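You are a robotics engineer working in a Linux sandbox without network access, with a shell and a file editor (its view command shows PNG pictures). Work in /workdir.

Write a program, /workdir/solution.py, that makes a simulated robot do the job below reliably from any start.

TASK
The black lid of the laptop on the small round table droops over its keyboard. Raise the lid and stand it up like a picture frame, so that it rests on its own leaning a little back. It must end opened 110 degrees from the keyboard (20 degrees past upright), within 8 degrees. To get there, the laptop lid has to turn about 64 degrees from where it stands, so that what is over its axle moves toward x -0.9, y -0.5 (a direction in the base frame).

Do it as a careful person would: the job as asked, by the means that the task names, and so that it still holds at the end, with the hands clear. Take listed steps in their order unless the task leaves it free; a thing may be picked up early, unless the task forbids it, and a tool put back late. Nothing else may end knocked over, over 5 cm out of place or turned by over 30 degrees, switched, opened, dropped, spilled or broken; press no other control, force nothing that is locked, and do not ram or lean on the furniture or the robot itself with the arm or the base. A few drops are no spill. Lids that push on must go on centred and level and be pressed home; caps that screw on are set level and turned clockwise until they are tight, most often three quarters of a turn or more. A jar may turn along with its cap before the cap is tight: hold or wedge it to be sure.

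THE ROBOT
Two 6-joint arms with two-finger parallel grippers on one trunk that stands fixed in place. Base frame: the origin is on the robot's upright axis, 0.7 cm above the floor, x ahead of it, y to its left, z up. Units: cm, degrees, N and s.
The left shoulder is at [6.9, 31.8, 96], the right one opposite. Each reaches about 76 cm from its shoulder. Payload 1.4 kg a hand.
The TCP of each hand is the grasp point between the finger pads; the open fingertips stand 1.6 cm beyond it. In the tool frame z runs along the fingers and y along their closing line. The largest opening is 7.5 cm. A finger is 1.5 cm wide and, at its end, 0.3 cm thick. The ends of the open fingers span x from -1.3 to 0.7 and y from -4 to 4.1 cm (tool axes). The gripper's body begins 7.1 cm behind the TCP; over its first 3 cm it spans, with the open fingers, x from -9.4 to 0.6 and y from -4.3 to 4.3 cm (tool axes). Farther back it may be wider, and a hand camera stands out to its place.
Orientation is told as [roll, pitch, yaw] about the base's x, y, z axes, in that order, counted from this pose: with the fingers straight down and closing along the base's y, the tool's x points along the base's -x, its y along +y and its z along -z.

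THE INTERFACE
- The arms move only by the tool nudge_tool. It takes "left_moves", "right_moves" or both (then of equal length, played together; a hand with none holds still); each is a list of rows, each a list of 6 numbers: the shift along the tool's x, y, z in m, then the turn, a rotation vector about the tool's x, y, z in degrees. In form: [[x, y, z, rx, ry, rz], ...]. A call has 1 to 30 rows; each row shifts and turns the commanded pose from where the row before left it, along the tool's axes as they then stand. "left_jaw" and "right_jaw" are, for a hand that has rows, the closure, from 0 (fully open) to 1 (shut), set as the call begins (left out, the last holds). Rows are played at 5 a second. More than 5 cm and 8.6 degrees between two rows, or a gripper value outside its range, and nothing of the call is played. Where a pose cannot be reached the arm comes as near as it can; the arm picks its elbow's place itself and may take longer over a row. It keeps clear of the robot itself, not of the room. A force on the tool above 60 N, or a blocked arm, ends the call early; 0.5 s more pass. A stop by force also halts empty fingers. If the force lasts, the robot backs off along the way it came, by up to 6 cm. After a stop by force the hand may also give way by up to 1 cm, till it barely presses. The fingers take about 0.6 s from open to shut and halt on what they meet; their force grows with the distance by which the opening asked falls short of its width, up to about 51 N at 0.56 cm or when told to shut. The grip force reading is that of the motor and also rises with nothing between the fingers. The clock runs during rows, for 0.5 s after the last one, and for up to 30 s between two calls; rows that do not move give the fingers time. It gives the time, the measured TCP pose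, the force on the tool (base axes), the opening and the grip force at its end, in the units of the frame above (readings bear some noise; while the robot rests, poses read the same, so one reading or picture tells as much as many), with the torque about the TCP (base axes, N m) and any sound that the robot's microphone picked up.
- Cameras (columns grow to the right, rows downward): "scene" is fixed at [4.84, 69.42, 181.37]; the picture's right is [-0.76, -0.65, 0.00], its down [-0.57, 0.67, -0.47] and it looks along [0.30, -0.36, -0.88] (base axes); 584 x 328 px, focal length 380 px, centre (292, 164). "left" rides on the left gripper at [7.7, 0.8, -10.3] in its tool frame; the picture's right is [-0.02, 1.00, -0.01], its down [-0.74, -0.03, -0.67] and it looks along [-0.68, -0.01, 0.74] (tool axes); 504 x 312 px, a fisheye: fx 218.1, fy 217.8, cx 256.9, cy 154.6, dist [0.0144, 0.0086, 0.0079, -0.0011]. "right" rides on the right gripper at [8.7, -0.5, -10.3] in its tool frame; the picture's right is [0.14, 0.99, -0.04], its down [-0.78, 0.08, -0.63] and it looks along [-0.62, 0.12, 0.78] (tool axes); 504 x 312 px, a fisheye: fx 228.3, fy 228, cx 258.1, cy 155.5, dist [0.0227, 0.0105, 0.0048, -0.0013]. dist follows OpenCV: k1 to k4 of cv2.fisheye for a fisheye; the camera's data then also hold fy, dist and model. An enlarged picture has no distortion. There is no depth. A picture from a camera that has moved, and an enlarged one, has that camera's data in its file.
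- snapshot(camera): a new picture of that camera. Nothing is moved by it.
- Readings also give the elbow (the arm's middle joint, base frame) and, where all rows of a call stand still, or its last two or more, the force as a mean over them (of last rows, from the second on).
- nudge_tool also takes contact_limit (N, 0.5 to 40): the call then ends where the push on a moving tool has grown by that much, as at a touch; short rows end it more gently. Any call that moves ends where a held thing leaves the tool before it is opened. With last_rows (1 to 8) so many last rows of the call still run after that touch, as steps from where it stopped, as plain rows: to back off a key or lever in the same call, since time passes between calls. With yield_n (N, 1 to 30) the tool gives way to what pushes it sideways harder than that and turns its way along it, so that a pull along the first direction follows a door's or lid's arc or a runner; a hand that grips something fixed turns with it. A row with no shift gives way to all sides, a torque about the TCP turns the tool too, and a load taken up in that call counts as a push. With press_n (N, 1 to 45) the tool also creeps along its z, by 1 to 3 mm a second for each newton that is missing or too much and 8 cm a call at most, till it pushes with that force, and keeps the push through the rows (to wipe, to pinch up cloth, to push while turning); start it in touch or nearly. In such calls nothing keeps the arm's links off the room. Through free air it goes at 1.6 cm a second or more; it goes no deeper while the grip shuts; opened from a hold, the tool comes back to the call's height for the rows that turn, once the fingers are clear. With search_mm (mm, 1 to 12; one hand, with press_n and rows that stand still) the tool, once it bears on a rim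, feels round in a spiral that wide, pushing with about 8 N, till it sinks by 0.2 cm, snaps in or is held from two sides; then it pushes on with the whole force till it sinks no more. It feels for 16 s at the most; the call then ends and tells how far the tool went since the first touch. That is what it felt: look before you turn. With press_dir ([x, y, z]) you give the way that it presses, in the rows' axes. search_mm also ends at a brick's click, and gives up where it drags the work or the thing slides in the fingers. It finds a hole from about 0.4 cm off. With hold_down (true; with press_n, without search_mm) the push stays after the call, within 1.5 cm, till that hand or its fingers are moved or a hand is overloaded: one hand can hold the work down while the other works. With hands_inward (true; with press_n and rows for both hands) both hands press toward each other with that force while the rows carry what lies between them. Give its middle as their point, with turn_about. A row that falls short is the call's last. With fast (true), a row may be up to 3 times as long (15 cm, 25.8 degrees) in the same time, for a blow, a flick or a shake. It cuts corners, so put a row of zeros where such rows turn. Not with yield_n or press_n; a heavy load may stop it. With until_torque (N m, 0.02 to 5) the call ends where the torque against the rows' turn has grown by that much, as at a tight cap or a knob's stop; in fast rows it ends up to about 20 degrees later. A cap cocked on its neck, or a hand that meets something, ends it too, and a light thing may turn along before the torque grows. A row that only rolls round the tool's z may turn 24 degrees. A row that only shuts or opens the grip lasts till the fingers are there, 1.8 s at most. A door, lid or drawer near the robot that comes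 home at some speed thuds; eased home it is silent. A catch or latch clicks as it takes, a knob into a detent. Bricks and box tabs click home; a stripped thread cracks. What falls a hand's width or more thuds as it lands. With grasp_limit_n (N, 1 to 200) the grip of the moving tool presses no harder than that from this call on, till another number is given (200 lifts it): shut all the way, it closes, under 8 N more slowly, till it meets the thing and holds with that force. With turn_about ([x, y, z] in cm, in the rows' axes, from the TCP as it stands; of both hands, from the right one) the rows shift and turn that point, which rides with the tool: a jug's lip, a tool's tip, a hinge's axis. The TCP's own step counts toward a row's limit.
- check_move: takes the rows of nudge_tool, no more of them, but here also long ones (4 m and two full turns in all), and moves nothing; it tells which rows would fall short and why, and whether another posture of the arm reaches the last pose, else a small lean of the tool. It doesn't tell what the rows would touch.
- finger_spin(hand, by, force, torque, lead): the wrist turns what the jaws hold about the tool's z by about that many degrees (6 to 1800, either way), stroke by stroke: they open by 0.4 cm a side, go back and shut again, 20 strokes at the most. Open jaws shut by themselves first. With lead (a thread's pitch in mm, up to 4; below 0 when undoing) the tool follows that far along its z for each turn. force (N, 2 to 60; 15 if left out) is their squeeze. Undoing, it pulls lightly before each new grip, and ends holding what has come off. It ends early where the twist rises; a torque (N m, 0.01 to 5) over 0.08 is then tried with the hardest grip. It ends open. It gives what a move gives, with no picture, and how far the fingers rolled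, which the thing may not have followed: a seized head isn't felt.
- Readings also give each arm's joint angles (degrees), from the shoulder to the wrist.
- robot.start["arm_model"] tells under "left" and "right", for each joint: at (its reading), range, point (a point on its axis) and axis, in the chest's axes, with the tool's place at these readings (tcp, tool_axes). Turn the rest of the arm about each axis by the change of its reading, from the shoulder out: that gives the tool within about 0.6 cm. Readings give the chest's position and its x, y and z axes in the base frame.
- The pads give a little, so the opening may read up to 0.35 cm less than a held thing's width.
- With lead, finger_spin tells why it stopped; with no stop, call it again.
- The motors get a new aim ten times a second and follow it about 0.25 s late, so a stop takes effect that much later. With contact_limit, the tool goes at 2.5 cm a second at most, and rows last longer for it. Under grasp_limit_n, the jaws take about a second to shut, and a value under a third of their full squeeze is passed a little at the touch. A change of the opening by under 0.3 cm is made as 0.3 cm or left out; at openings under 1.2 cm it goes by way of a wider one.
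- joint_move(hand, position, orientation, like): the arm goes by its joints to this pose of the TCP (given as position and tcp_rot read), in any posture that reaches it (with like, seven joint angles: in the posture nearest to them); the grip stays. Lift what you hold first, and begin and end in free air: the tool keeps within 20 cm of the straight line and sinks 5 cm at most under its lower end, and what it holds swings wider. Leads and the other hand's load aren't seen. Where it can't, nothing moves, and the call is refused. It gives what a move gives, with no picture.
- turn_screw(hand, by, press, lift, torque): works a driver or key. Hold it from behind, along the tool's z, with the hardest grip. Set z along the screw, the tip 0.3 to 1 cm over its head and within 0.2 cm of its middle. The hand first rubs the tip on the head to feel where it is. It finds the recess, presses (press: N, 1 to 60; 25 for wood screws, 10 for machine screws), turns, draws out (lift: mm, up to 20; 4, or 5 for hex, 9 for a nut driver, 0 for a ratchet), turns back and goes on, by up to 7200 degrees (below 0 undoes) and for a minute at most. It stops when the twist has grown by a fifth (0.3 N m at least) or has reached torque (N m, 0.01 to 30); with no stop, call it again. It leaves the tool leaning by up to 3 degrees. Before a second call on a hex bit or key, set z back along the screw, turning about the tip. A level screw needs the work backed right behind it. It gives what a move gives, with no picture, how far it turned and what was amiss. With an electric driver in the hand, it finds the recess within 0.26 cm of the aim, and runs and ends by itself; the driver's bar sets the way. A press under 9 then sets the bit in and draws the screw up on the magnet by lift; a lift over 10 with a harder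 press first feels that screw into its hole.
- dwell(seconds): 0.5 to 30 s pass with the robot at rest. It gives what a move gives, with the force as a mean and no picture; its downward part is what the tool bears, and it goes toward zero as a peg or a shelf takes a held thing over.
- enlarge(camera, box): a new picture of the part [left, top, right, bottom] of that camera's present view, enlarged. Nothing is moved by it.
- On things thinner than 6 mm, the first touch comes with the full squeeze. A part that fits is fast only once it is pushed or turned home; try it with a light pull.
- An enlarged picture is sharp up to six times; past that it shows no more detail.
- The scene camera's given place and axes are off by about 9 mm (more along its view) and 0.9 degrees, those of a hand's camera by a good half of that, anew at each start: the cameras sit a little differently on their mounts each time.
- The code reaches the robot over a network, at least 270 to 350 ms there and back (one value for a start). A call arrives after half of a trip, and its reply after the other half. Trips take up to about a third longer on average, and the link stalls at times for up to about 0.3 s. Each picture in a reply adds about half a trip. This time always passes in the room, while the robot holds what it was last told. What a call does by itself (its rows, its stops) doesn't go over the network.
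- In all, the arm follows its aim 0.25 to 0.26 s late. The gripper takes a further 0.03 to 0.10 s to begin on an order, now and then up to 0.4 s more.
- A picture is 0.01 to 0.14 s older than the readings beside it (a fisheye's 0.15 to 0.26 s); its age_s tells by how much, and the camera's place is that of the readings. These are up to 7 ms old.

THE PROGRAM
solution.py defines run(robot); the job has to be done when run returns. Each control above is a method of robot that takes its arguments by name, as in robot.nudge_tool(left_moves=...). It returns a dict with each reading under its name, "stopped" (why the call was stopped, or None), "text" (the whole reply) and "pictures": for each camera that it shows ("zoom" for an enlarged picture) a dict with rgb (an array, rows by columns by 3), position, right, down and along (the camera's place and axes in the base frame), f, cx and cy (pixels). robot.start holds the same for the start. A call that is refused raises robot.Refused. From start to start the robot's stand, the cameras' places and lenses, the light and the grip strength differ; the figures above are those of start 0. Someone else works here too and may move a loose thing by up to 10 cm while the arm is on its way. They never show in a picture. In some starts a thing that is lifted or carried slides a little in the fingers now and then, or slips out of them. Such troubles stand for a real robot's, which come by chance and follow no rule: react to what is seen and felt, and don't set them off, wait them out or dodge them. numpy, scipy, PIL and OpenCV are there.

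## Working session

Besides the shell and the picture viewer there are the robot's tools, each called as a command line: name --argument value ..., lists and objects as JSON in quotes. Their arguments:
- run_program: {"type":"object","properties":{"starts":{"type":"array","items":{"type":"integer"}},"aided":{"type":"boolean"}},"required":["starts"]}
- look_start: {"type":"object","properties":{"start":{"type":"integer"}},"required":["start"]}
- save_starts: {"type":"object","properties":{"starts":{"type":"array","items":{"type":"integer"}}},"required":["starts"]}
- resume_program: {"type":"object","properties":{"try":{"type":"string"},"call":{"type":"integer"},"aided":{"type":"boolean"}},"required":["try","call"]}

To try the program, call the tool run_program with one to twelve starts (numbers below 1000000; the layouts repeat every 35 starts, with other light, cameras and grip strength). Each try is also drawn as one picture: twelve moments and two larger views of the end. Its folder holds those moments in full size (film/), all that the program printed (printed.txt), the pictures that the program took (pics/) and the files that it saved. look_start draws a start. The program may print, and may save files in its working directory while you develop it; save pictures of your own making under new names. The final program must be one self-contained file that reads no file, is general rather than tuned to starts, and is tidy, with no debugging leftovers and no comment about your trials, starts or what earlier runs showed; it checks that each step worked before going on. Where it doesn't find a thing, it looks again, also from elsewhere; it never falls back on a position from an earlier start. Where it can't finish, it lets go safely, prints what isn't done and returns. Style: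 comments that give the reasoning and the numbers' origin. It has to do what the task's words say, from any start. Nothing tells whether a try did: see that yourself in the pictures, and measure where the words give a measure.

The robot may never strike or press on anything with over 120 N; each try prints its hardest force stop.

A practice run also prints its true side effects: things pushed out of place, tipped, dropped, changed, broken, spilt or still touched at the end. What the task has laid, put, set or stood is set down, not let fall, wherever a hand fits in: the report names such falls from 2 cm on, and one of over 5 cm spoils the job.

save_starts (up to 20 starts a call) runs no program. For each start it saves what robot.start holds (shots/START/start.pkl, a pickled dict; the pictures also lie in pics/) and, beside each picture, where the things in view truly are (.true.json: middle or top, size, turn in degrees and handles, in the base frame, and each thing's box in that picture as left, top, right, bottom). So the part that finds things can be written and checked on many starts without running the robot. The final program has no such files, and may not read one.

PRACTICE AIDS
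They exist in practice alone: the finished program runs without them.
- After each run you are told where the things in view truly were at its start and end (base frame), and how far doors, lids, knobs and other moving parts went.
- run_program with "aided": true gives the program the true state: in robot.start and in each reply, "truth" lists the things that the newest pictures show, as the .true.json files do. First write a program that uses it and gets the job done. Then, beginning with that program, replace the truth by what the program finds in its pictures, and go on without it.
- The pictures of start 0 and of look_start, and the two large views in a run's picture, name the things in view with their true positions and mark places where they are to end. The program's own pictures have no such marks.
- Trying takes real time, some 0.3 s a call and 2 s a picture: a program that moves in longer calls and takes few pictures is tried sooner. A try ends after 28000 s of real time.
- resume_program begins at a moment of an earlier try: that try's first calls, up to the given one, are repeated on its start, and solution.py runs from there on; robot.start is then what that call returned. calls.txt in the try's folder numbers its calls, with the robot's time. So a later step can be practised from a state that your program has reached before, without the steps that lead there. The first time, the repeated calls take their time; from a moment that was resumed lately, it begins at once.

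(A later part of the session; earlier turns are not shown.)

View /workdir/pics/grip.png

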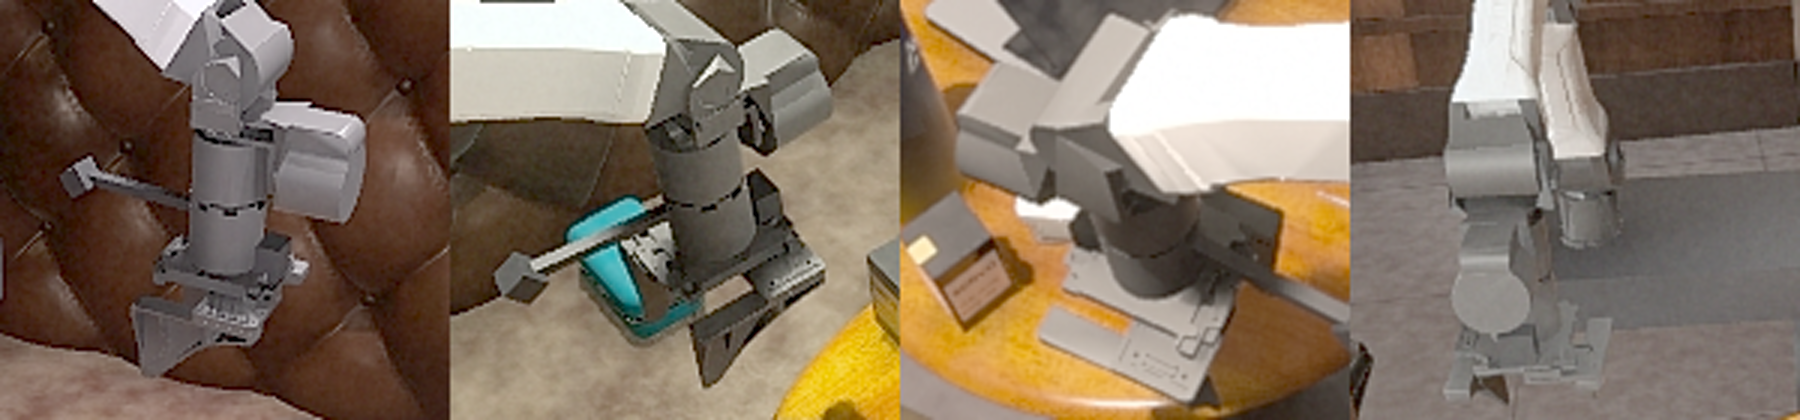

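```bash
cd /workdir; cat > lib.py <<'E'
import numpy as np,pickle
from scipy.spatial.transform import Rotation as Rot
from scipy.optimize import least_squares
np.set_printoptions(precision=2,suppress=True,linewidth=200)
J=[0,1,3,4,5,6]
R0=np.diag([-1.,1,-1])
def rot(axis,a):
    x,y,z=axis; K=np.array([[0,-z,y],[z,0,-x],[-y,x,0]])
    return np.eye(3)+np.sin(a)*K+(1-np.cos(a))*K@K
def rpy2R(a): return Rot.from_euler('xyz',a,degrees=True).as_matrix()@R0
def rv(R): return np.degrees(Rot.from_matrix(R).as_rotvec())
class Arm:
    def __init__(s,robot,side):
        start=robot.start; s.robot=robot; s.side=side
        m=start['arm_model'][side]; c=np.array(start['chest position']); A=np.array(start['chest axes']).T
        s.at=np.array(m['at'])[J]; s.rng=np.array(m['range'])[J]
        s.pt=np.array(m['point'])[J]@A.T+c; s.ax=np.array(m['axis'])[J]@A.T
        s.ax/=np.linalg.norm(s.ax,axis=1)[:,None]
        s.tcp=A@np.array(m['tcp'])+c; s.R=Rot.from_matrix(A@np.array(m['tool_axes']).T).as_matrix()
        s.q=s.at.copy(); s.cp,s.cR=s.fk(s.q)[:2]; s.last=start
    def fk(s,q):
        R=np.eye(3);t=np.zeros(3);P=[];X=[]
        for i in range(6):
            P.append(R@s.pt[i]+t);X.append(R@s.ax[i])
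            r=rot(s.ax[i],np.radians(q[i]-s.at[i]))
            t=t+R@(s.pt[i]-r@s.pt[i]);R=R@r
        return R@s.tcp+t,R@s.R,np.array(P),np.array(X)
    def ik(s,p,R,q0,wr=0.3):
        def f(q):
            a,B=s.fk(q)[:2]; return np.r_[a-p,wr*rv(R.T@B),0.001*(q-q0)]
        lo=s.rng[:,0]+3;hi=s.rng[:,1]-3; lo[2]=22
        r=least_squares(f,np.clip(q0,lo+.1,hi-.1),bounds=(lo,hi)); return r.x,np.linalg.norm(r.fun[:3]),np.linalg.norm(r.fun[3:6])/wr
    def rows(s,qs,ds=3.,da=6.):
        rows=[];q=s.q;p,R=s.cp,s.cR
        for q1 in qs:
            n=1
            while True:
                ps=[s.fk(q+(q1-q)*k/n)[:2] for k in range(n+1)]
                if all(np.linalg.norm(a[0]-b[0])<=ds and np.linalg.norm(rv(a[1].T@b[1]))<=da for a,b in zip(ps,ps[1:])):break
                n+=1
            for p1,R1 in ps[1:]:
                rows.append([*(R.T@(p1-p)/100),*rv(R.T@R1)]);p,R=p1,R1
            q=q1
        s.q=q;s.cp,s.cR=p,R
        return [[float(v) for v in r] for r in rows]
    def go(s,qs,jaw=None,ds=3.,da=6.,**kw):
        rows=s.rows(qs,ds,da)
        for i in range(0,len(rows),30):
            a={s.side+'_moves':rows[i:i+30],**kw}
            if jaw is not None:a[s.side+'_jaw']=jaw
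            r=s.last=s.robot.nudge_tool(**a)
            if r['stopped']: print('STOPPED',r['stopped']);break
        s.report();return r
    def report(s):
        r=s.last;p=np.array(r[s.side+'_position']);R=rpy2R(r[s.side+'_tcp_rot']);q=np.array(r[s.side+'_joint angles'])[J]
        a,B=s.fk(q)[:2]
        print(f"t={r['time']:.1f} p",p,'dp',p-s.cp,'dR',rv(R@s.cR.T),'dq',q-s.q,'F',r[s.side+'_contact_force'],'w',r[s.side+'_width'],'fkerr',round(np.linalg.norm(a-p),2),round(np.linalg.norm(rv(B.T@R)),2))
def truth(r,name):
    t=r.get('truth') or []
    if isinstance(t,dict): t=t.get('things',[])
    for x in t:
        if x['name']==name:return x
def lidframe(l):
    h=-np.array(l['axis']);h/=np.linalg.norm(h); f=np.cross(h,[0,0,1]); return np.array(l['pivot'])+14.8*h,f,h,l['now']
E
cat > solution.py <<'E'
import sys; sys.path.insert(0,'/workdir')
from lib import *
def run(robot):
    import os; print(os.getcwd())
    a=Arm(robot,'right')
    O,f,h,th0=lidframe(truth(robot.start,'laptop lid'));up=np.array([0,0,1.])
    def pose(th,r=17,out=0,beta=20):
        t=np.radians(th);u=f*np.cos(t)+up*np.sin(t);n=np.cross(u,h)
        b=np.radians(beta);z=h*np.cos(b)+f*np.sin(b)
        y=n-z*(n@z);y/=np.linalg.norm(y);x=np.cross(y,z)
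        return O+r*u+0.5*n-(14.8-1.5+out)*h+np.array([0,0,.7]),np.c_[x,y,z]
    q,e,er=a.ik(*pose(th0,out=10),np.array([0,80,60,0,160,0.]));print(q,e,er)
    qm=a.q.copy();qm[3]=0;qm[0]=-10
    r=a.go([qm]);print(r['text'],r['pictures'].keys())
    r=a.go([q])
    robot.snapshot(camera='right');robot.snapshot(camera='scene')
    qs=[]
    for o in [7,4,2,0]:
        q,e,er=a.ik(*pose(th0,out=o),q);qs.append(q);print(q,e,er)
    a.go(qs,ds=1.5)
    robot.snapshot(camera='right');robot.snapshot(camera='scene')
    a.go([q],jaw=0.7)
    for th in np.linspace(th0,112,7)[1:]:
        q,e,er=a.ik(*pose(th),q)
        a.go([q],ds=0.7)
        r=robot.snapshot(camera='scene');print(th,truth(r,'laptop lid'))
    robot.snapshot(camera='right')
    a.go([q],jaw=0.)
    qs=[]
    for o in [2,4,7,10]:
        q,e,er=a.ik(*pose(112,out=o),q);qs.append(q)
    a.go(qs,ds=1.5)
    robot.snapshot(camera='right');r=robot.snapshot(camera='scene');print(truth(r,'laptop lid'))
E
python3 -c "
import solution"
```

```text
(no output)
```

run_program --starts '[8]' --aided true

```text
start 8: the program ran to its end; ended at 34 s after 25 calls; force stops 0; side effects: laptop was pushed out of place; usb cable was pushed out of place; picture: runs/004_start8/film.png
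truly, at the start (base frame, cm): laptop lid middle [62.9, -11.0, 85.1], turned to 50.5 degrees (shut 0.0, open 130.0); laptop cable plug middle [60.7, -26.5, 75.5], turned 164.0 degrees; adapter lead middle [60.8, -32.6, 75.0]; small screwdriver middle [39.6, -6.1, 75.4], turned 140.0 degrees; parts carton middle [62.7, 21.1, 79.6], turned 75.0 degrees; parts box lid middle [60.1, 11.9, 79.4], turned 77.0 degrees; small parts box middle [60.1, 11.9, 77.1], turned 77.0 degrees; small screwdriver middle [34.8, 1.3, 75.4], turned -67.0 degrees; laptop middle [67.5, -12.3, 75.5], turned 164.0 degrees; water bottle middle [75.0, 11.0, 88.3], turned 54.0 degrees; usb cable middle [77.4, -24.0, 74.4]; bottle cap middle [75.0, 11.0, 103.1], turned 54.0 degrees
truly, at the end (base frame, cm): laptop lid middle [54.4, -7.4, 85.0], turned to 49.4 degrees (shut 0.0, open 130.0); usb adapter middle [43.9, -29.9, 75.7], turned 59.0 degrees; adapter lead middle [41.0, -24.2, 75.8]; laptop cable plug middle [43.9, -18.9, 75.5], turned 130.0 degrees; parts carton middle [62.7, 21.1, 79.6], turned 75.0 degrees; small screwdriver middle [39.6, -6.1, 75.4], turned 140.0 degrees; usb cable middle [65.8, -23.4, 75.6]; laptop middle [57.4, -10.8, 75.5], turned 130.0 degrees; parts box lid middle [60.1, 11.9, 79.4], turned 77.0 degrees; small parts box middle [60.1, 11.9, 77.1], turned 77.0 degrees; small screwdriver middle [34.8, 1.3, 75.4], turned -67.0 degrees; water bottle middle [75.0, 11.0, 88.3], turned 54.0 degrees; bottle cap middle [75.0, 11.0, 103.1], turned 54.0 degrees
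truly, parts that move: laptop lid turns from 0 (shut) to 130 (open) degrees: 50.5 at the start, 49.4 to 50.7 on the way, 49.4 at the end; laptop power key slides from 0 (shut) to 1 (open) mm: -0 at the start, -0 to -0 on the way, -0 at the end
6]], 'moves': 'turns', 'axis': [-0.3, -0.95, 0.0], 'pivot': [51.6, -23.1, 76.2], 'now': 50.5, 'shut_open': [0.0, 130.0]}
t=17.3 p [ 57.7  -24.62  89.98] dp [ 0.12 -1.24 -3.16] dR [ 1.22  6.42 -3.4 ] dq [-1.13  2.77  0.1   3.43  2.3   0.28] F [4.5, -3.4, -10.3] w 2.29 fkerr 0.04 0.04
71.0 {'name': 'laptop lid', 'centre': [60.8, -10.8, 85.2], 'handles': [[67.3, -13.5, 93.7]], 'moves': 'turns', 'axis': [-0.39, -0.92, 0.0], 'pivot': [48.9, -21.7, 76.2], 'now': 50.6, 'shut_open': [0.0, 130.0]}
t=19.5 p [ 54.22 -23.27  90.01] dp [-0.51 -0.72 -3.77] dR [ 1.51  8.82 -2.89] dq [-0.69  2.49  0.95  5.05  2.24  0.4 ] F [6.5, -2.8, -10.9] w 2.29 fkerr 0.07 0.1
81.25 {'name': 'laptop lid', 'centre': [59.0, -9.3, 85.2], 'handles': [[65.0, -12.8, 93.7]], 'moves': 'turns', 'axis': [-0.5, -0.86, 0.0], 'pivot': [45.7, -18.8, 76.3], 'now': 50.6, 'shut_open': [0.0, 130.0]}
t=22.4 p [ 50.87 -22.11  90.76] dp [-0.94 -0.41 -3.12] dR [ 3.13 10.73 -1.59] dq [-0.68  1.7   0.78  5.62  0.85  3.3 ] F [2.3, -3.4, 0.2] w 2.41 fkerr 0.05 0.09
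91.5 {'name': 'laptop lid', 'centre': [57.2, -8.5, 85.7], 'handles': [[62.9, -12.5, 94.2]], 'moves': 'turns', 'axis': [-0.61, -0.79, 0.04], 'pivot': [42.6, -16.4, 77.3], 'now': 50.6, 'shut_open': [0.0, 130.0]}
t=24.7 p [ 48.41 -20.86  91.44] dp [-0.52 -0.01 -2.  ] dR [ 3.91  9.43 -1.11] dq [-0.13  1.42 -0.1   3.68  0.8   5.59] F [5.9, -1.4, -4.6] w 2.37 fkerr 0.07 0.07
101.75 {'name': 'laptop lid', 'centre': [55.4, -7.6, 86.3], 'handles': [[59.5, -10.6, 96.0]], 'moves': 'turns', 'axis': [-0.6, -0.8, 0.0], 'pivot': [42.6, -16.5, 76.1], 'now': 50.6, 'shut_open': [0.0, 130.0]}
t=27.0 p [ 45.87 -19.27  92.42] dp [-0.29  0.78 -0.05] dR [3.91 5.77 1.42] dq [ 0.45 -0.19 -1.02  1.6  -1.02  6.67] F [5.5, 2.0, 0.9] w 2.41 fkerr 0.03 0.07
112.0 {'name': 'laptop lid', 'centre': [53.5, -6.3, 86.9], 'handles': [[56.0, -8.2, 97.5]], 'moves': 'turns', 'axis': [-0.61, -0.79, 0.0], 'pivot': [42.4, -16.4, 76.0], 'now': 50.7, 'shut_open': [0.0, 130.0]}
t=29.6 p [ 46.32 -20.28  92.22] dp [ 0.16 -0.23 -0.25] dR [ 0.33  0.96 -0.5 ] dq [-0.25  0.31 -0.32  0.5   0.18  0.47] F [1.3, -1.2, -5.3] w 7.47 fkerr 0.04 0.11
t=32.5 p [ 43.25 -29.46  92.15] dp [-0.11  0.19 -0.32] dR [ 0.21  0.93 -0.02] dq [ 0.26 -0.21  0.27  1.74  0.3  -0.83] F [0.5, 0.9, -0.1] w 7.47 fkerr 0.01 0.07
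{'name': 'laptop lid', 'centre': [54.4, -7.4, 85.0], 'handles': [[59.1, -12.8, 93.4]], 'moves': 'turns', 'axis': [-0.76, -0.65, 0.0], 'pivot': [38.7, -11.7, 76.2], 'now': 49.4, 'shut_open': [0.0, 130.0]}
```

View /workdir/runs/004_start8/film.png

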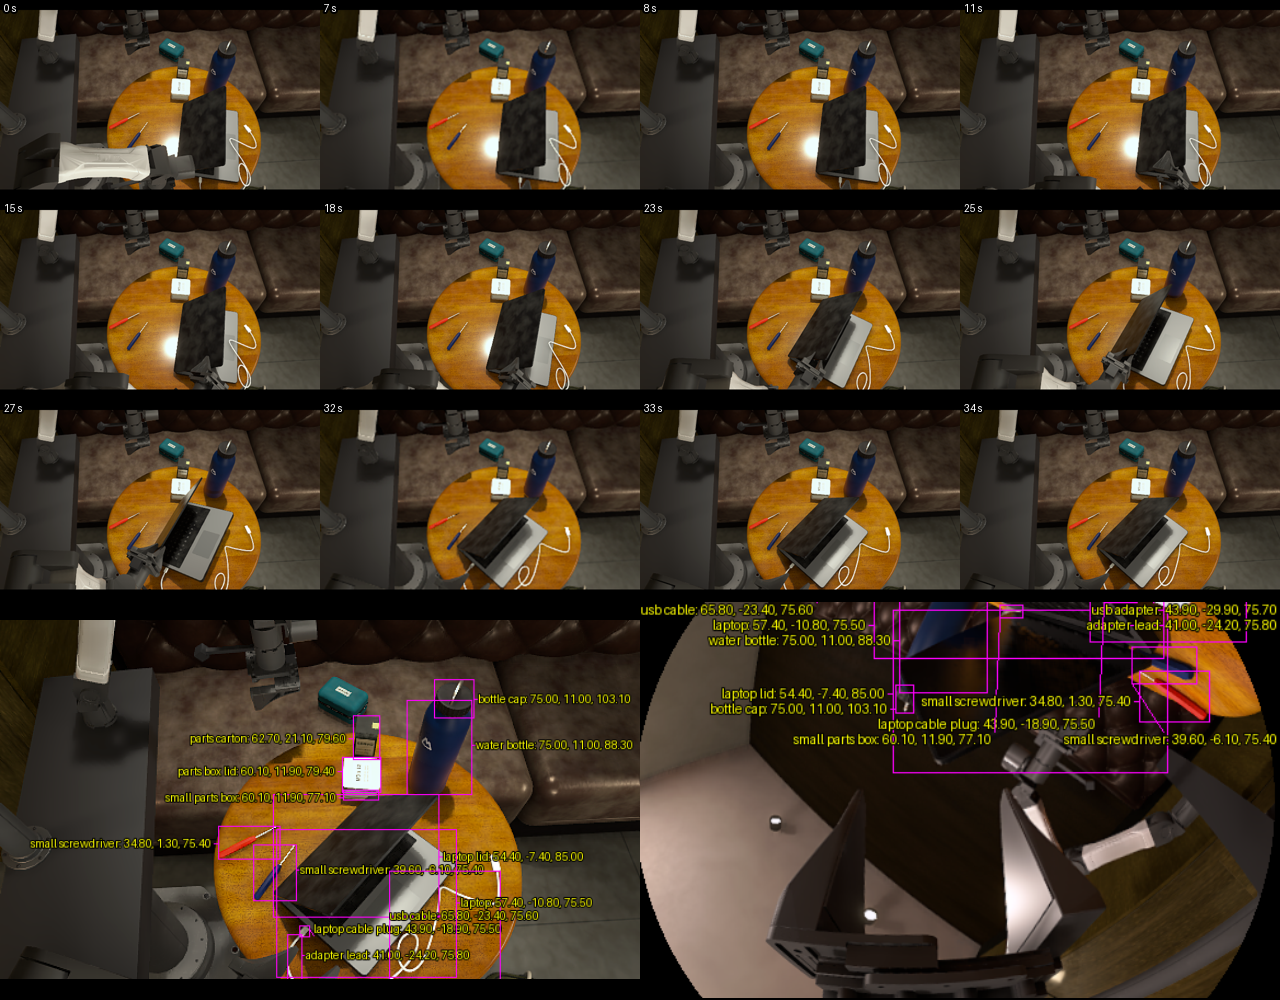

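```bash
cd /workdir/runs/004_start8; ls . pics film; head -c 3500 printed.txt; head -20 calls.txt | cut -c1-200
```

```text
.:
calls.txt
film
film.png
pics
printed.txt
solution.py

film:
00_0s.png
01_7s.png
02_8s.png
03_11s.png
04_15s.png
05_18s.png
06_23s.png
07_25s.png
08_27s.png
09_32s.png
10_33s.png
11_34s.png

pics:
000_left.json
000_left.png
000_right.json
000_right.png
000_scene.json
000_scene.png
004_right.json
004_right.png
005_scene.json
005_scene.png
007_right.json
007_right.png
008_scene.json
008_scene.png
011_scene.json
011_scene.png
013_scene.json
013_scene.png
015_scene.json
015_scene.png
017_scene.json
017_scene.png
019_scene.json
019_scene.png
021_scene.json
021_scene.png
022_right.json
022_right.png
026_right.json
026_right.png
027_scene.json
027_scene.png
/workdir/runs/004_start8
[-22.92  56.99  88.33 -55.3   13.35  41.24] 0.00031839171583070033 0.005122049624709282
t=2.9 p [ 61.97 -39.49  96.98] dp [0.1  0.39 0.17] dR [-0.05  0.14  0.54] dq [ 0.4   0.02 -0.49  0.6  -0.1  -0.13] F [-2.7, 1.1, 0.1] w 7.51 fkerr 0.02 0.02
time: 2.9
left_position: [39.54, 30.3, 88.47]
left_tcp_rot: [0.5, 0.2, 0.0]
left_contact_force: [-0.1, 0.1, 0.2]
left_wrist_torque: [-0.05, -0.02, 0.04]
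left_width: 7.51
left_gripper_force: 0.1
left_joint angles: [-0.3, 26.7, 0.0, 93.5, 60.1, 90.5, -0.2]
left_elbow: [19.89, 30.09, 119.6]
right_position: [61.97, -39.49, 96.98]
right_tcp_rot: [-0.7, -60.0, -8.8]
right_contact_force: [-2.7, 1.1, 0.1]
right_wrist_torque: [-0.02, 0.01, 0.06]
right_width: 7.51
right_gripper_force: 0.0
right_joint angles: [-9.6, 26.7, 0.0, 92.7, 0.6, 90.0, -0.4]
right_elbow: [19.71, -32.3, 119.58]
right joints allow a turn about the tool's z of: [120.0, -120.0]
chest position: [-0.0, 0.02, 96.0]
chest axes: [[1.0, 0.0, 0.0], [0.0, 1.0, 0.0], [0.0, 0.0, 1.0]] dict_keys([])
t=6.7 p [ 59.85 -34.37  90.56] dp [-0.08  0.11  0.22] dR [ 0.03  0.15 -0.31] dq [ 0.12 -0.69  0.77  0.1   0.35 -0.04] F [-0.8, 1.0, 1.0] w 7.51 fkerr 0.04 0.09
[-19.51  56.56  89.28 -55.84  16.76  41.26] 9.343524612002357e-06 6.0123653575404985e-05
[-16.08  56.43  89.57 -56.    20.19  41.26] 8.004830162576709e-06 4.784377442643128e-05
[-13.79  56.5   89.4  -55.91  22.48  41.26] 5.307311858307426e-06 2.6866329095456422e-05
[-11.51  56.71  88.94 -55.66  24.76  41.25] 5.765473972135145e-06 2.3835103718692548e-05
t=10.6 p [ 62.47 -25.12  90.28] dp [-0.26 -0.24 -0.06] dR [0.26 0.24 0.04] dq [-0.29 -0.11  0.66 -0.74 -0.46  0.55] F [-2.6, 0.2, -0.3] w 7.51 fkerr 0.08 0.14
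t=12.9 p [ 62.48 -25.11  90.18] dp [-0.25 -0.23 -0.16] dR [0.09 0.35 0.11] dq [-0.29 -0.11  0.56 -0.14 -0.46  0.05] F [-2.0, -1.2, 0.4] w 2.29 fkerr 0.05 0.06
t=14.8 p [ 60.73 -24.84  90.2 ] dp [ 0.45 -0.68 -1.78] dR [ 0.64  3.02 -2.47] dq [-0.37  1.9  -0.44  1.34  2.06  0.21] F [9.9, -2.5, -4.8] w 2.29 fkerr 0.06 0.1
60.75 {'name': 'laptop lid', 'centre': [62.5, -11.0, 85.1], 'handles': [[69.1, -13.1, 93.6]], 'moves': 'turns', 'axis': [-0.3, -0.95, 0.0], 'pivot': [51.6, -23.1, 76.2], 'now': 50.5, 'shut_open': [0.0, 130.0]}
t=17.3 p [ 57.7  -24.62  89.98] dp [ 0.12 -1.24 -3.16] dR [ 1.22  6.42 -3.4 ] dq [-1.13  2.77  0.1   3.43  2.3   0.28] F [4.5, -3.4, -10.3] w 2.29 fkerr 0.04 0.04
71.0 {'name': 'laptop lid', 'centre': [60.8, -10.8, 85.2], 'handles': [[67.3, -13.5, 93.7]], 'moves': 'turns', 'axis': [-0.39, -0.92, 0.0], 'pivot': [48.9, -21.7, 76.2], 'now': 50.6, 'shut_open': [0.0, 130.0]}
t=19.5 p [ 54.22 -23.27  90.01] dp [-0.51 -0.72 -3.77] dR [ 1.51  8.82 -2.89] dq [-0.69  2.49  0.95  5.05  2.24  0.4 ] F [6.5, -2.8, -10.9] w 2.29 fkerr 0.07 0.1
81.25 {'name': 'laptop lid', 'centre': [59.0, -9.3, 85.2], 'handles': [[65.0, -12.8, 93.7]], 'moves': 'turns', 'axis': [-0.5, -0.86, 0.0], 'pivot': [45.7, -18.8, 76.3], 'now': 50.6, 'shut_open': [0.0, 130.0]}
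t=22.4 p [ 50.87 -22.11  90.76] dp [-0.94 -0.41 -3.12] dR [ 3.13 10.73 -1.59] dq [-0.68  1.7   0.78  5.62  0.85  3.3 ] F [2.3, -3.4, 0.2] w 2.41 fkerr 0.05 0.09
91.5 {'name': 'laptop lid', 'centre': [57.2, -8.5, 85.7], 'handles': [[62.9, -12.5, 94.2]], 'moves': 'turns', 'axis': [-0.61, -0.79, 0.04], 'pivot': [42.6, -16.4, 77.3], 'now': 50.6, 'shut_open': [0.0, 130.0]}
t=24.7 p [ 48.41 -20.86  91.44] dp [-0.52 -0.01 -2.  ] dR [ 3.91  9.43 -1.11] dq [-0.13  1.42 -0.1   3.68  0.8   5.59] F [5.9, -1.4, -4.6] w 2.37 fkerr 1 2.9 s nudge_tool
2 6.7 s nudge_tool
3 7.1 s snapshot
4 7.6 s snapshot
5 10.6 s nudge_tool
6 10.9 s snapshot
7 11.4 s snapshot
8 12.9 s nudge_tool
9 14.8 s nudge_tool
10 15.1 s snapshot
11 17.3 s nudge_tool
12 17.6 s snapshot
13 19.5 s nudge_tool
14 19.9 s snapshot
15 22.4 s nudge_tool
16 22.7 s snapshot
17 24.7 s nudge_tool
18 25.0 s snapshot
19 27.0 s nudge_tool
20 27.3 s snapshot
```

```bash
cd /workdir; cat > solution.py <<'E'
import sys; sys.path.insert(0,'/workdir')
from lib import *
def run(robot):
    a=Arm(robot,'right'); a.report=lambda:None
    O,f,h,th0=lidframe(truth(robot.start,'laptop lid'));up=np.array([0,0,1.])
    def pose(th,r=19,out=0,beta=20,off=0.5):
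        t=np.radians(th);u=f*np.cos(t)+up*np.sin(t);n=np.cross(u,h)
        b=np.radians(beta);z=h*np.cos(b)+u*np.sin(b)*0.0+f*np.sin(b)
        y=n-z*(n@z);y/=np.linalg.norm(y);x=np.cross(y,z)
        return O+r*u+off*n-(14.8-1.0+out)*h,np.c_[x,y,z]
    q,e,er=a.ik(*pose(th0+15,out=8),np.array([0,80,60,0,20,0.]))
    qm=a.q.copy();qm[3]=0;qm[0]=-10
    a.go([qm,q],jaw=1.0)
    res={}
    for out in [6,0]:
        q,e,er=a.ik(*pose(th0+15,out=6),q);a.go([q])
        q,e,er=a.ik(*pose(th0+15,out=out),q);a.go([q])
        for d in [8,-4,-10,-16,-22]:
            q,e,er=a.ik(*pose(th0+d,out=out),q)
            r=a.go([q,q,q,q],ds=0.5)
            t=np.radians(th0+d);n=-f*np.sin(t)+up*np.cos(t)
            F=np.array(r['right_contact_force']);dp=np.array(r['right_position'])-a.cp
            res[out,d]=(F,dp)
            if out==0: print(d,'F',F,'free',res[6,d][0],'dFn %.1f'%((F-res[6,d][0])@n),'dpn %.2f'%((dp-res[6,d][1])@n))
    q,e,er=a.ik(*pose(th0+15,out=0),q);a.go([q])
E
python3 -c "import solution"
```

```text
(no output)
```

run_program --starts '[8,1,2,3]' --aided true

```text
start 8: the program ran to its end; ended at 40 s after 16 calls; force stops 0; side effects: usb cable was pushed out of place; picture: runs/005_start8/film.png
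truly, at the start (base frame, cm): laptop lid middle [62.9, -11.0, 85.1], turned to 50.5 degrees (shut 0.0, open 130.0); laptop cable plug middle [60.7, -26.5, 75.5], turned 164.0 degrees; adapter lead middle [60.8, -32.6, 75.0]; small screwdriver middle [39.6, -6.1, 75.4], turned 140.0 degrees; parts carton middle [62.7, 21.1, 79.6], turned 75.0 degrees; parts box lid middle [60.1, 11.9, 79.4], turned 77.0 degrees; small parts box middle [60.1, 11.9, 77.1], turned 77.0 degrees; small screwdriver middle [34.8, 1.3, 75.4], turned -67.0 degrees; laptop middle [67.5, -12.3, 75.5], turned 164.0 degrees; water bottle middle [75.0, 11.0, 88.3], turned 54.0 degrees; usb cable middle [77.4, -24.0, 74.4]; bottle cap middle [75.0, 11.0, 103.1], turned 54.0 degrees
truly, at the end (base frame, cm): laptop lid middle [65.6, -12.6, 84.8], turned to 48.0 degrees (shut 0.0, open 130.0); laptop middle [69.9, -13.2, 75.5], turned 172.0 degrees; parts carton middle [62.7, 21.1, 79.6], turned 75.0 degrees; parts box lid middle [60.1, 11.9, 79.4], turned 77.0 degrees; long screw middle [59.1, 13.5, 75.3], turned -163.0 degrees; small parts box middle [60.1, 11.9, 77.1], turned 77.0 degrees; long screw middle [59.8, 12.3, 75.3], turned 127.0 degrees; usb plug middle [83.6, -10.6, 75.2], turned 136.0 degrees; small screwdriver middle [39.6, -6.1, 75.4], turned 140.0 degrees; usb cable middle [80.7, -26.1, 66.2]; small screwdriver middle [34.8, 1.3, 75.4], turned -67.0 degrees; water bottle middle [75.0, 11.0, 88.3], turned 54.0 degrees; bottle cap middle [75.0, 11.0, 103.1], turned 54.0 degrees
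truly, parts that move: laptop lid turns from 0 (shut) to 130 (open) degrees: 50.5 at the start, 48 to 50.5 on the way, 48 at the end
8 F [-4.6  0.   1.7] free [-3.8  1.1  1.3] dFn 0.6 dpn -0.08
-4 F [-11.2   0.7   5.5] free [-5.5  1.4  2.9] dFn 5.6 dpn 1.91
-10 F [-9.8  1.2  5.9] free [-6.8  2.4  2. ] dFn 4.6 dpn 2.74
-16 F [-10.2   1.3   8.8] free [-6.7  2.2  2.2] dFn 7.2 dpn 4.09
-22 F [-6.6  1.7 10.5] free [-6.9  1.9  3. ] dFn 6.4 dpn 5.33

start 1: the program ran to its end; ended at 39 s after 16 calls; force stops 0; side effects: none; picture: runs/005_start1/film.png
truly, at the start (base frame, cm): laptop lid middle [59.5, -9.8, 85.4], turned to 62.9 degrees (shut 0.0, open 130.0); parts carton middle [59.4, 22.8, 78.1], turned 93.0 degrees; laptop cable plug middle [59.5, -25.8, 74.5], turned 165.0 degrees; adapter lead middle [59.6, -31.9, 74.0]; parts box lid middle [57.4, 12.2, 78.3], turned 99.0 degrees; small parts box middle [57.4, 12.2, 76.1], turned 99.0 degrees; small screwdriver middle [33.9, 4.4, 74.4], turned -121.0 degrees; small screwdriver middle [32.5, -1.7, 74.4], turned 71.0 degrees; laptop middle [66.1, -11.6, 74.4], turned 165.0 degrees; usb cable middle [72.5, -22.5, 74.2]; laptop power key middle [61.7, 2.4, 75.3], slid to -0.0 (shut 0.0, open 0.1); water bottle middle [72.9, 11.6, 87.3], turned 109.0 degrees; bottle cap middle [72.9, 11.6, 102.1], turned 109.0 degrees
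truly, at the end (base frame, cm): laptop lid middle [63.1, -10.8, 82.7], turned to 39.5 degrees (shut 0.0, open 130.0); parts carton middle [59.4, 22.8, 78.1], turned 93.0 degrees; laptop middle [66.1, -11.6, 74.4], turned 165.0 degrees; usb cable middle [72.5, -22.5, 74.2]; parts box lid middle [57.4, 12.2, 78.3], turned 99.0 degrees; long screw middle [55.8, 13.3, 74.3], turned -141.0 degrees; small parts box middle [57.4, 12.2, 76.1], turned 99.0 degrees; long screw middle [56.9, 12.4, 74.3], turned 149.0 degrees; small screwdriver middle [33.9, 4.4, 74.4], turned -121.0 degrees; small screwdriver middle [32.5, -1.7, 74.4], turned 71.0 degrees; water bottle middle [72.9, 11.6, 87.3], turned 109.0 degrees; bottle cap middle [72.9, 11.6, 102.1], turned 109.0 degrees
truly, parts that move: laptop lid turns from 0 (shut) to 130 (open) degrees: 62.9 at the start, 39.5 to 62.9 on the way, 39.5 at the end; laptop power key slides from 0 (shut) to 1 (open) mm: -0 at the start, -0 to -0 on the way, -0 at the end
8 F [-4.6  1.4  2.3] free [-3.6  1.5  1.5] dFn 1.1 dpn -0.08
-4 F [-3.9  1.6  2.1] free [-4.5  1.4  1.3] dFn -0.0 dpn 0.66
-10 F [-5.5  1.8  2.4] free [-4.1  0.9  1.9] dFn 1.6 dpn 0.67
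-16 F [-6.1  1.5  2.4] free [-4.9  1.5  0.9] dFn 1.9 dpn 0.55
-22 F [-6.8  2.8  2.4] free [-4.5  1.6  1.5] dFn 2.3 dpn 0.54

start 2: the program ran to its end; ended at 40 s after 16 calls; force stops 0; side effects: none; picture: runs/005_start2/film.png
truly, at the start (base frame, cm): laptop lid middle [55.1, -2.6, 86.1], turned to 62.3 degrees (shut 0.0, open 130.0); parts carton middle [52.1, 30.3, 79.6], turned 106.0 degrees; parts box lid middle [52.8, 19.7, 79.1], turned 96.0 degrees; small parts box middle [52.8, 19.7, 76.8], turned 96.0 degrees; adapter lead middle [55.3, -24.7, 74.7]; small screwdriver middle [30.2, 12.9, 75.2], turned -124.0 degrees; usb adapter middle [59.6, -27.9, 71.5], turned 7.0 degrees; small screwdriver middle [32.6, -3.1, 75.2], turned 127.0 degrees; water bottle middle [68.9, 19.3, 88.0], turned 139.0 degrees; bottle cap middle [68.9, 19.3, 102.9], turned 139.0 degrees; usb cable middle [67.7, -16.5, 75.0]; laptop middle [61.6, -4.3, 75.2], turned 165.0 degrees
truly, at the end (base frame, cm): laptop lid middle [58.8, -4.3, 85.5], turned to 55.8 degrees (shut 0.0, open 130.0); parts carton middle [52.1, 30.3, 79.6], turned 106.0 degrees; parts box lid middle [52.8, 19.7, 79.1], turned 96.0 degrees; long screw middle [51.3, 20.9, 75.0], turned -144.0 degrees; small parts box middle [52.8, 19.7, 76.8], turned 96.0 degrees; long screw middle [52.4, 20.0, 75.0], turned 146.0 degrees; small screwdriver middle [30.2, 12.9, 75.2], turned -124.0 degrees; laptop middle [64.4, -5.0, 75.2], turned 173.0 degrees; usb cable middle [72.6, -16.4, 74.6]; small screwdriver middle [32.6, -3.1, 75.2], turned 127.0 degrees; water bottle middle [68.9, 19.3, 88.0], turned 139.0 degrees; bottle cap middle [68.9, 19.3, 102.9], turned 139.0 degrees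; usb plug middle [80.3, -5.6, 74.9], turned 79.0 degrees
truly, parts that move: laptop lid turns from 0 (shut) to 130 (open) degrees: 62.3 at the start, 55.8 to 62.3 on the way, 55.8 at the end
8 F [-3.6  0.5  1. ] free [-3.1  0.2  1.7] dFn 0.3 dpn -0.17
-4 F [-6.8  0.2  4.4] free [-3.3  0.6  1.6] dFn 4.3 dpn 1.69
-10 F [-7.8  0.8  6.8] free [-3.4  0.8  2.5] dFn 6.0 dpn 2.41
-16 F [-7.6  1.1  8.5] free [-3.5  1.7  2.2] dFn 7.1 dpn 3.27
-22 F [-7.8  1.2  9.7] free [-3.1  0.8  3. ] dFn 8.1 dpn 3.75

start 3: the program ran to its end; ended at 39 s after 16 calls; force stops 0; side effects: none; picture: runs/005_start3/film.png
truly, at the start (base frame, cm): laptop lid middle [58.7, -4.1, 85.5], turned to 60.4 degrees (shut 0.0, open 130.0); parts carton middle [57.6, 28.2, 78.8], turned 101.0 degrees; parts box lid middle [56.1, 18.8, 78.7], turned 89.0 degrees; adapter lead middle [58.3, -26.2, 74.3]; small parts box middle [56.1, 18.8, 76.4], turned 89.0 degrees; laptop cable plug middle [58.2, -20.1, 74.8], turned 164.0 degrees; usb adapter middle [62.6, -29.4, 71.1], turned 6.0 degrees; small screwdriver middle [34.7, -2.1, 74.8], turned 104.0 degrees; small screwdriver middle [27.8, 4.3, 74.8], turned -59.0 degrees; water bottle middle [71.2, 16.3, 87.6], turned 93.0 degrees; usb cable middle [69.6, -17.1, 74.9]; bottle cap middle [71.2, 16.3, 102.5], turned 93.0 degrees; laptop middle [64.9, -5.9, 74.8], turned 164.0 degrees
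truly, at the end (base frame, cm): laptop lid middle [62.9, -6.5, 85.4], turned to 59.6 degrees (shut 0.0, open 130.0); parts carton middle [57.6, 28.2, 78.8], turned 101.0 degrees; parts box lid middle [56.1, 18.8, 78.7], turned 89.0 degrees; long screw middle [54.8, 20.2, 74.6], turned -151.0 degrees; small parts box middle [56.1, 18.8, 76.4], turned 89.0 degrees; long screw middle [55.7, 19.1, 74.6], turned 139.0 degrees; laptop middle [69.2, -6.9, 74.8], turned 176.0 degrees; usb cable middle [75.9, -18.6, 74.3]; small screwdriver middle [34.7, -2.1, 74.8], turned 104.0 degrees; small screwdriver middle [27.8, 4.3, 74.8], turned -59.0 degrees; usb plug middle [82.0, -5.7, 74.5], turned 99.0 degrees; water bottle middle [71.2, 16.3, 87.6], turned 93.0 degrees; bottle cap middle [71.2, 16.3, 102.5], turned 93.0 degrees
truly, parts that move: laptop lid turns from 0 (shut) to 130 (open) degrees: 60.4 at the start, 59.6 to 60.4 on the way, 59.6 at the end
8 F [-4.1  0.8  1.4] free [-3.3  0.3  1.4] dFn 0.8 dpn -0.09
-4 F [-9.8  0.7  4.6] free [-3.8  0.4  1.6] dFn 6.5 dpn 1.96
-10 F [-7.7  1.5  5.8] free [-3.8  1.   2.3] dFn 5.2 dpn 2.44
-16 F [-7.5  1.9  6.8] free [-4.6  1.5  2.1] dFn 5.4 dpn 2.70
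-22 F [-7.6  1.5  7.5] free [-4.6  1.1  2.2] dFn 6.0 dpn 3.51
```

```bash
cd /workdir; cat > solution.py <<'E'
import sys; sys.path.insert(0,'/workdir')
from lib import *
def run(robot):
    a=Arm(robot,'right'); a.report=lambda:None
    l=truth(robot.start,'laptop lid')
    O,f,h,th0=lidframe(l);up=np.array([0,0,1.])
    b=np.radians(20);z=h*np.cos(b)+f*np.sin(b);x=np.cross(z,up);y=np.cross(z,x);R=np.c_[x,y,z]
    def top(th):
        t=np.radians(th);return O+22.3*(f*np.cos(t)+up*np.sin(t))+0.6*(-f*np.sin(t)+up*np.cos(t))
    def pose(th,dz,out=0): return top(th)-(14.8-1.5+out)*h+(dz-3.6)*up,R
    q,e,er=a.ik(*pose(th0,2.5,8),np.array([0,80,60,0,20,-90.]))
    qm=a.q.copy();qm[3]=0;qm[0]=-15
    a.go([qm,q],jaw=0.0)
    q,e,er=a.ik(*pose(th0,2.5),q);a.go([q])
    th=th0;F0=None;out=[]
    for dz in [1.2,-1,-2.2,-3.4,-4.6,-5.8,-7,-8.2,-9.4,-10.6,-12]:
        q,e,er=a.ik(*pose(th,dz),q)
        r=a.go([q,q,q],ds=0.5)
        F=np.array(r['right_contact_force'])
        if F0 is None:F0=F;continue
        l=truth(robot.snapshot(camera='right'),'laptop lid') or truth(robot.snapshot(camera='scene'),'laptop lid')
        th=l['now'];t=np.radians(th);dF=F-F0
        out.append(f"[{dz} th {th} Ff {dF@f:.1f} Fz {dF[2]:.1f} tau {0.223*(dF[2]*np.cos(t)-(dF@f)*np.sin(t)):.2f}]")
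        if th<th0-5 or r['stopped']:break
    print(th0,*out[-3:],r['stopped'])
E
python3 -c "import solution"
```

```text
(no output)
```

run_program --starts '[8,3,43,36]' --aided true

```text
start 8: the program ran to its end; ended at 36 s after 24 calls; force stops 0; side effects: laptop lid is still touched; picture: runs/006_start8/film.png
truly, at the start (base frame, cm): laptop lid middle [62.9, -11.0, 85.1], turned to 50.5 degrees (shut 0.0, open 130.0); laptop cable plug middle [60.7, -26.5, 75.5], turned 164.0 degrees; adapter lead middle [60.8, -32.6, 75.0]; small screwdriver middle [39.6, -6.1, 75.4], turned 140.0 degrees; parts carton middle [62.7, 21.1, 79.6], turned 75.0 degrees; parts box lid middle [60.1, 11.9, 79.4], turned 77.0 degrees; small parts box middle [60.1, 11.9, 77.1], turned 77.0 degrees; small screwdriver middle [34.8, 1.3, 75.4], turned -67.0 degrees; laptop middle [67.5, -12.3, 75.5], turned 164.0 degrees; water bottle middle [75.0, 11.0, 88.3], turned 54.0 degrees; usb cable middle [77.4, -24.0, 74.4]; bottle cap middle [75.0, 11.0, 103.1], turned 54.0 degrees
truly, at the end (base frame, cm): laptop lid middle [63.1, -10.9, 85.1], turned to 49.9 degrees (shut 0.0, open 130.0); laptop cable plug middle [60.8, -26.4, 75.5], turned 164.0 degrees; adapter lead middle [60.8, -32.5, 75.0]; usb cable middle [77.4, -24.0, 74.4]; laptop middle [67.5, -12.2, 75.5], turned 164.0 degrees; parts carton middle [62.7, 21.1, 79.6], turned 75.0 degrees; usb plug middle [84.3, -9.1, 75.1], turned 112.0 degrees; parts box lid middle [60.1, 11.9, 79.4], turned 77.0 degrees; small parts box middle [60.1, 11.9, 77.1], turned 77.0 degrees; small screwdriver middle [34.8, 1.3, 75.4], turned -67.0 degrees; water bottle middle [75.0, 11.0, 88.3],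 turned 54.0 degrees; small screwdriver middle [39.6, -6.1, 75.4], turned 140.0 degrees; bottle cap middle [75.0, 11.0, 103.1], turned 54.0 degrees
truly, parts that move: laptop lid turns from 0 (shut) to 130 (open) degrees: 50.5 at the start, 49.9 to 50.5 on the way, 49.9 at the end
50.5 [-9.4 th 50.1 Ff -0.6 Fz 8.8 tau 1.36] [-10.6 th 50.0 Ff 0.8 Fz 10.0 tau 1.29] [-12 th 49.9 Ff -0.9 Fz 12.8 tau 1.99] None

start 3: the program ran to its end; ended at 35 s after 24 calls; force stops 0; side effects: laptop lid is still touched; picture: runs/006_start3/film.png
truly, at the start (base frame, cm): laptop lid middle [58.7, -4.1, 85.5], turned to 60.4 degrees (shut 0.0, open 130.0); parts carton middle [57.6, 28.2, 78.8], turned 101.0 degrees; parts box lid middle [56.1, 18.8, 78.7], turned 89.0 degrees; adapter lead middle [58.3, -26.2, 74.3]; small parts box middle [56.1, 18.8, 76.4], turned 89.0 degrees; laptop cable plug middle [58.2, -20.1, 74.8], turned 164.0 degrees; usb adapter middle [62.6, -29.4, 71.1], turned 6.0 degrees; small screwdriver middle [34.7, -2.1, 74.8], turned 104.0 degrees; small screwdriver middle [27.8, 4.3, 74.8], turned -59.0 degrees; water bottle middle [71.2, 16.3, 87.6], turned 93.0 degrees; usb cable middle [69.6, -17.1, 74.9]; bottle cap middle [71.2, 16.3, 102.5], turned 93.0 degrees; laptop middle [64.9, -5.9, 74.8], turned 164.0 degrees
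truly, at the end (base frame, cm): laptop lid middle [60.2, -4.2, 84.7], turned to 52.2 degrees (shut 0.0, open 130.0); usb cable middle [69.8, -17.2, 74.8]; laptop cable plug middle [58.5, -19.8, 74.8], turned 165.0 degrees; adapter lead middle [58.4, -26.0, 74.4]; parts carton middle [57.6, 28.2, 78.8], turned 101.0 degrees; laptop middle [65.1, -5.6, 74.8], turned 165.0 degrees; parts box lid middle [56.1, 18.8, 78.7], turned 89.0 degrees; small parts box middle [56.1, 18.8, 76.4], turned 89.0 degrees; usb plug middle [81.0, -6.5, 74.5], turned 64.0 degrees; small screwdriver middle [27.8, 4.3, 74.8], turned -59.0 degrees; water bottle middle [71.2, 16.3, 87.6], turned 93.0 degrees; small screwdriver middle [34.7, -2.1, 74.8], turned 104.0 degrees; bottle cap middle [71.2, 16.3, 102.5], turned 93.0 degrees
truly, parts that move: laptop lid turns from 0 (shut) to 130 (open) degrees: 60.4 at the start, 52.2 to 60.4 on the way, 52.2 at the end
60.4 [-9.4 th 59.5 Ff -2.0 Fz 19.1 tau 2.54] [-10.6 th 57.4 Ff 0.6 Fz 18.3 tau 2.08] [-12 th 52.3 Ff 3.8 Fz 15.9 tau 1.49] None

start 43: the program ran to its end; ended at 33 s after 20 calls; force stops 0; side effects: laptop lid is still touched; picture: runs/006_start43/film.png
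truly, at the start (base frame, cm): laptop lid middle [62.9, -11.0, 85.1], turned to 50.5 degrees (shut 0.0, open 130.0); laptop cable plug middle [60.7, -26.5, 75.5], turned 164.0 degrees; adapter lead middle [60.8, -32.6, 75.0]; small screwdriver middle [39.6, -6.1, 75.4], turned 140.0 degrees; parts carton middle [62.7, 21.1, 79.6], turned 75.0 degrees; parts box lid middle [60.1, 11.9, 79.4], turned 77.0 degrees; small parts box middle [60.1, 11.9, 77.1], turned 77.0 degrees; small screwdriver middle [34.8, 1.3, 75.4], turned -67.0 degrees; laptop middle [67.5, -12.3, 75.5], turned 164.0 degrees; water bottle middle [75.0, 11.0, 88.3], turned 54.0 degrees; usb cable middle [77.4, -24.0, 74.4]; bottle cap middle [75.0, 11.0, 103.1], turned 54.0 degrees
truly, at the end (base frame, cm): laptop lid middle [64.2, -11.3, 84.0], turned to 41.3 degrees (shut 0.0, open 130.0); laptop cable plug middle [60.8, -26.4, 75.5], turned 164.0 degrees; usb cable middle [77.4, -24.0, 74.4]; adapter lead middle [60.8, -32.5, 75.0]; usb adapter middle [64.7, -36.0, 71.5], turned 7.0 degrees; laptop middle [67.5, -12.2, 75.5], turned 164.0 degrees; usb plug middle [84.3, -9.1, 75.1], turned 112.0 degrees; parts carton middle [62.7, 21.1, 79.6], turned 75.0 degrees; parts box lid middle [60.1, 11.9, 79.4], turned 77.0 degrees; small parts box middle [60.1, 11.9, 77.1], turned 77.0 degrees; small screwdriver middle [34.8, 1.3, 75.4], turned -67.0 degrees; water bottle middle [75.0, 11.0, 88.3], turned 54.0 degrees; small screwdriver middle [39.6, -6.1, 75.4], turned 140.0 degrees; bottle cap middle [75.0, 11.0, 103.1], turned 54.0 degrees
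truly, parts that move: laptop lid turns from 0 (shut) to 130 (open) degrees: 50.5 at the start, 41.3 to 50.5 on the way, 41.3 at the end
50.5 [-7 th 48.4 Ff 1.2 Fz 5.8 tau 0.65] [-8.2 th 45.6 Ff 2.8 Fz 6.9 tau 0.63] [-9.4 th 41.4 Ff 2.9 Fz 7.0 tau 0.75] None

start 36: the program ran to its end; ended at 30 s after 18 calls; force stops 0; side effects: laptop lid is still touched; picture: runs/006_start36/film.png
truly, at the start (base frame, cm): laptop lid middle [59.5, -9.8, 85.4], turned to 62.9 degrees (shut 0.0, open 130.0); parts carton middle [59.4, 22.8, 78.1], turned 93.0 degrees; laptop cable plug middle [59.5, -25.8, 74.5], turned 165.0 degrees; adapter lead middle [59.6, -31.9, 74.0]; parts box lid middle [57.4, 12.2, 78.3], turned 99.0 degrees; small parts box middle [57.4, 12.2, 76.1], turned 99.0 degrees; small screwdriver middle [33.9, 4.4, 74.4], turned -121.0 degrees; small screwdriver middle [32.5, -1.7, 74.4], turned 71.0 degrees; laptop middle [66.1, -11.6, 74.4], turned 165.0 degrees; usb cable middle [72.5, -22.5, 74.2]; water bottle middle [72.9, 11.6, 87.3], turned 109.0 degrees; bottle cap middle [72.9, 11.6, 102.1], turned 109.0 degrees
truly, at the end (base frame, cm): laptop lid middle [60.5, -9.9, 84.9], turned to 57.4 degrees (shut 0.0, open 130.0); laptop cable plug middle [59.5, -25.7, 74.5], turned 165.0 degrees; adapter lead middle [59.6, -31.8, 74.0]; usb cable middle [72.6, -22.6, 74.2]; laptop middle [66.2, -11.4, 74.4], turned 165.0 degrees; parts carton middle [59.4, 22.8, 78.1], turned 93.0 degrees; parts box lid middle [57.4, 12.2, 78.3], turned 99.0 degrees; usb plug middle [80.3, -8.9, 74.1], turned 95.0 degrees; small parts box middle [57.4, 12.2, 76.1], turned 99.0 degrees; small screwdriver middle [33.9, 4.4, 74.4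], turned -121.0 degrees; small screwdriver middle [32.5, -1.7, 74.4], turned 71.0 degrees; water bottle middle [72.9, 11.6, 87.3], turned 109.0 degrees; bottle cap middle [72.9, 11.6, 102.1], turned 109.0 degrees
truly, parts that move: laptop lid turns from 0 (shut) to 130 (open) degrees: 62.9 at the start, 57.4 to 62.9 on the way, 57.4 at the end
62.9 [-5.8 th 61.0 Ff 1.5 Fz 5.5 tau 0.31] [-7 th 59.4 Ff 2.3 Fz 7.3 tau 0.38] [-8.2 th 57.5 Ff -0.2 Fz 14.0 tau 1.72] None
```

```bash
cd /workdir; cat > solution.py <<'E'
import sys; sys.path.insert(0,'/workdir')
from lib import *
import cv2
def run(robot):
    a=Arm(robot,'right')
    c=robot.start['pictures']['scene'];C=c['position']
    P=np.array([52,-14,112.]);v=P-C;v/=np.linalg.norm(v)
    z=np.array([1,0,0.]);z=z-v*(z@v);z/=np.linalg.norm(z)
    q=a.q.copy();q[3]=-10;q[1]=20;a.go([q])
    ims=[]
    for k,(ang,jaw) in enumerate([(0,0),(0,1),(90,0),(-90,1)]):
        x=rot(z,np.radians(ang))@v;R=np.c_[x,np.cross(z,x),z]
        q,e,er=a.ik(P,R,q);print(q,e,er)
        r=a.go([q,q,q,q,q],jaw=float(jaw))
        R=rpy2R(r['right_tcp_rot']);p=np.array(r['right_position'])
        m=p+R@[-2,0,-8]-C;u=c['cx']+c['f']*(m@c['right'])/(m@c['along']);w=c['cy']+c['f']*(m@c['down'])/(m@c['along']);s=15*c['f']/(m@c['along'])
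        zz=robot.enlarge(camera='scene',box=[int(max(0,u-s)),int(max(0,w-s)),int(min(584,u+s)),int(min(328,w+s))])['pictures']['zoom']
        print({k:(v if k!='rgb' else v.shape) for k,v in zz.items()})
        # rectify onto a tool plane: 30 px per cm
        Z,A=np.meshgrid(np.arange(-19,4,1/30),np.arange(-12,12,1/30))
        pts=np.stack([0*Z-(0 if 1 else 0),A,Z],-1) if ang==0 else np.stack([A,0*Z,Z],-1)
        m=pts@R.T+p-zz['position'];d=m@zz['along']
        im=cv2.remap(zz['rgb'],(zz['cx']+zz['f']*(m@zz['right'])/d).astype('f4'),(zz['cy']+zz['f']*(m@zz['down'])/d).astype('f4'),cv2.INTER_LINEAR)
        im=(255*(im/255.)**0.6).astype(np.uint8)[...,::-1].copy()
        for i in range(-18,4,2):
            for j in range(-12,12,2): cv2.circle(im,((i+19)*30,(j+12)*30),3 if i and j else 4,(0,255,0) if i and j else (0,0,255),-1)
        ims.append(im)
    cv2.imwrite('geo.png',np.vstack([np.hstack(ims[:2]),np.hstack(ims[2:])]))
E
python3 -c "import solution"
```

```text
(no output)
```

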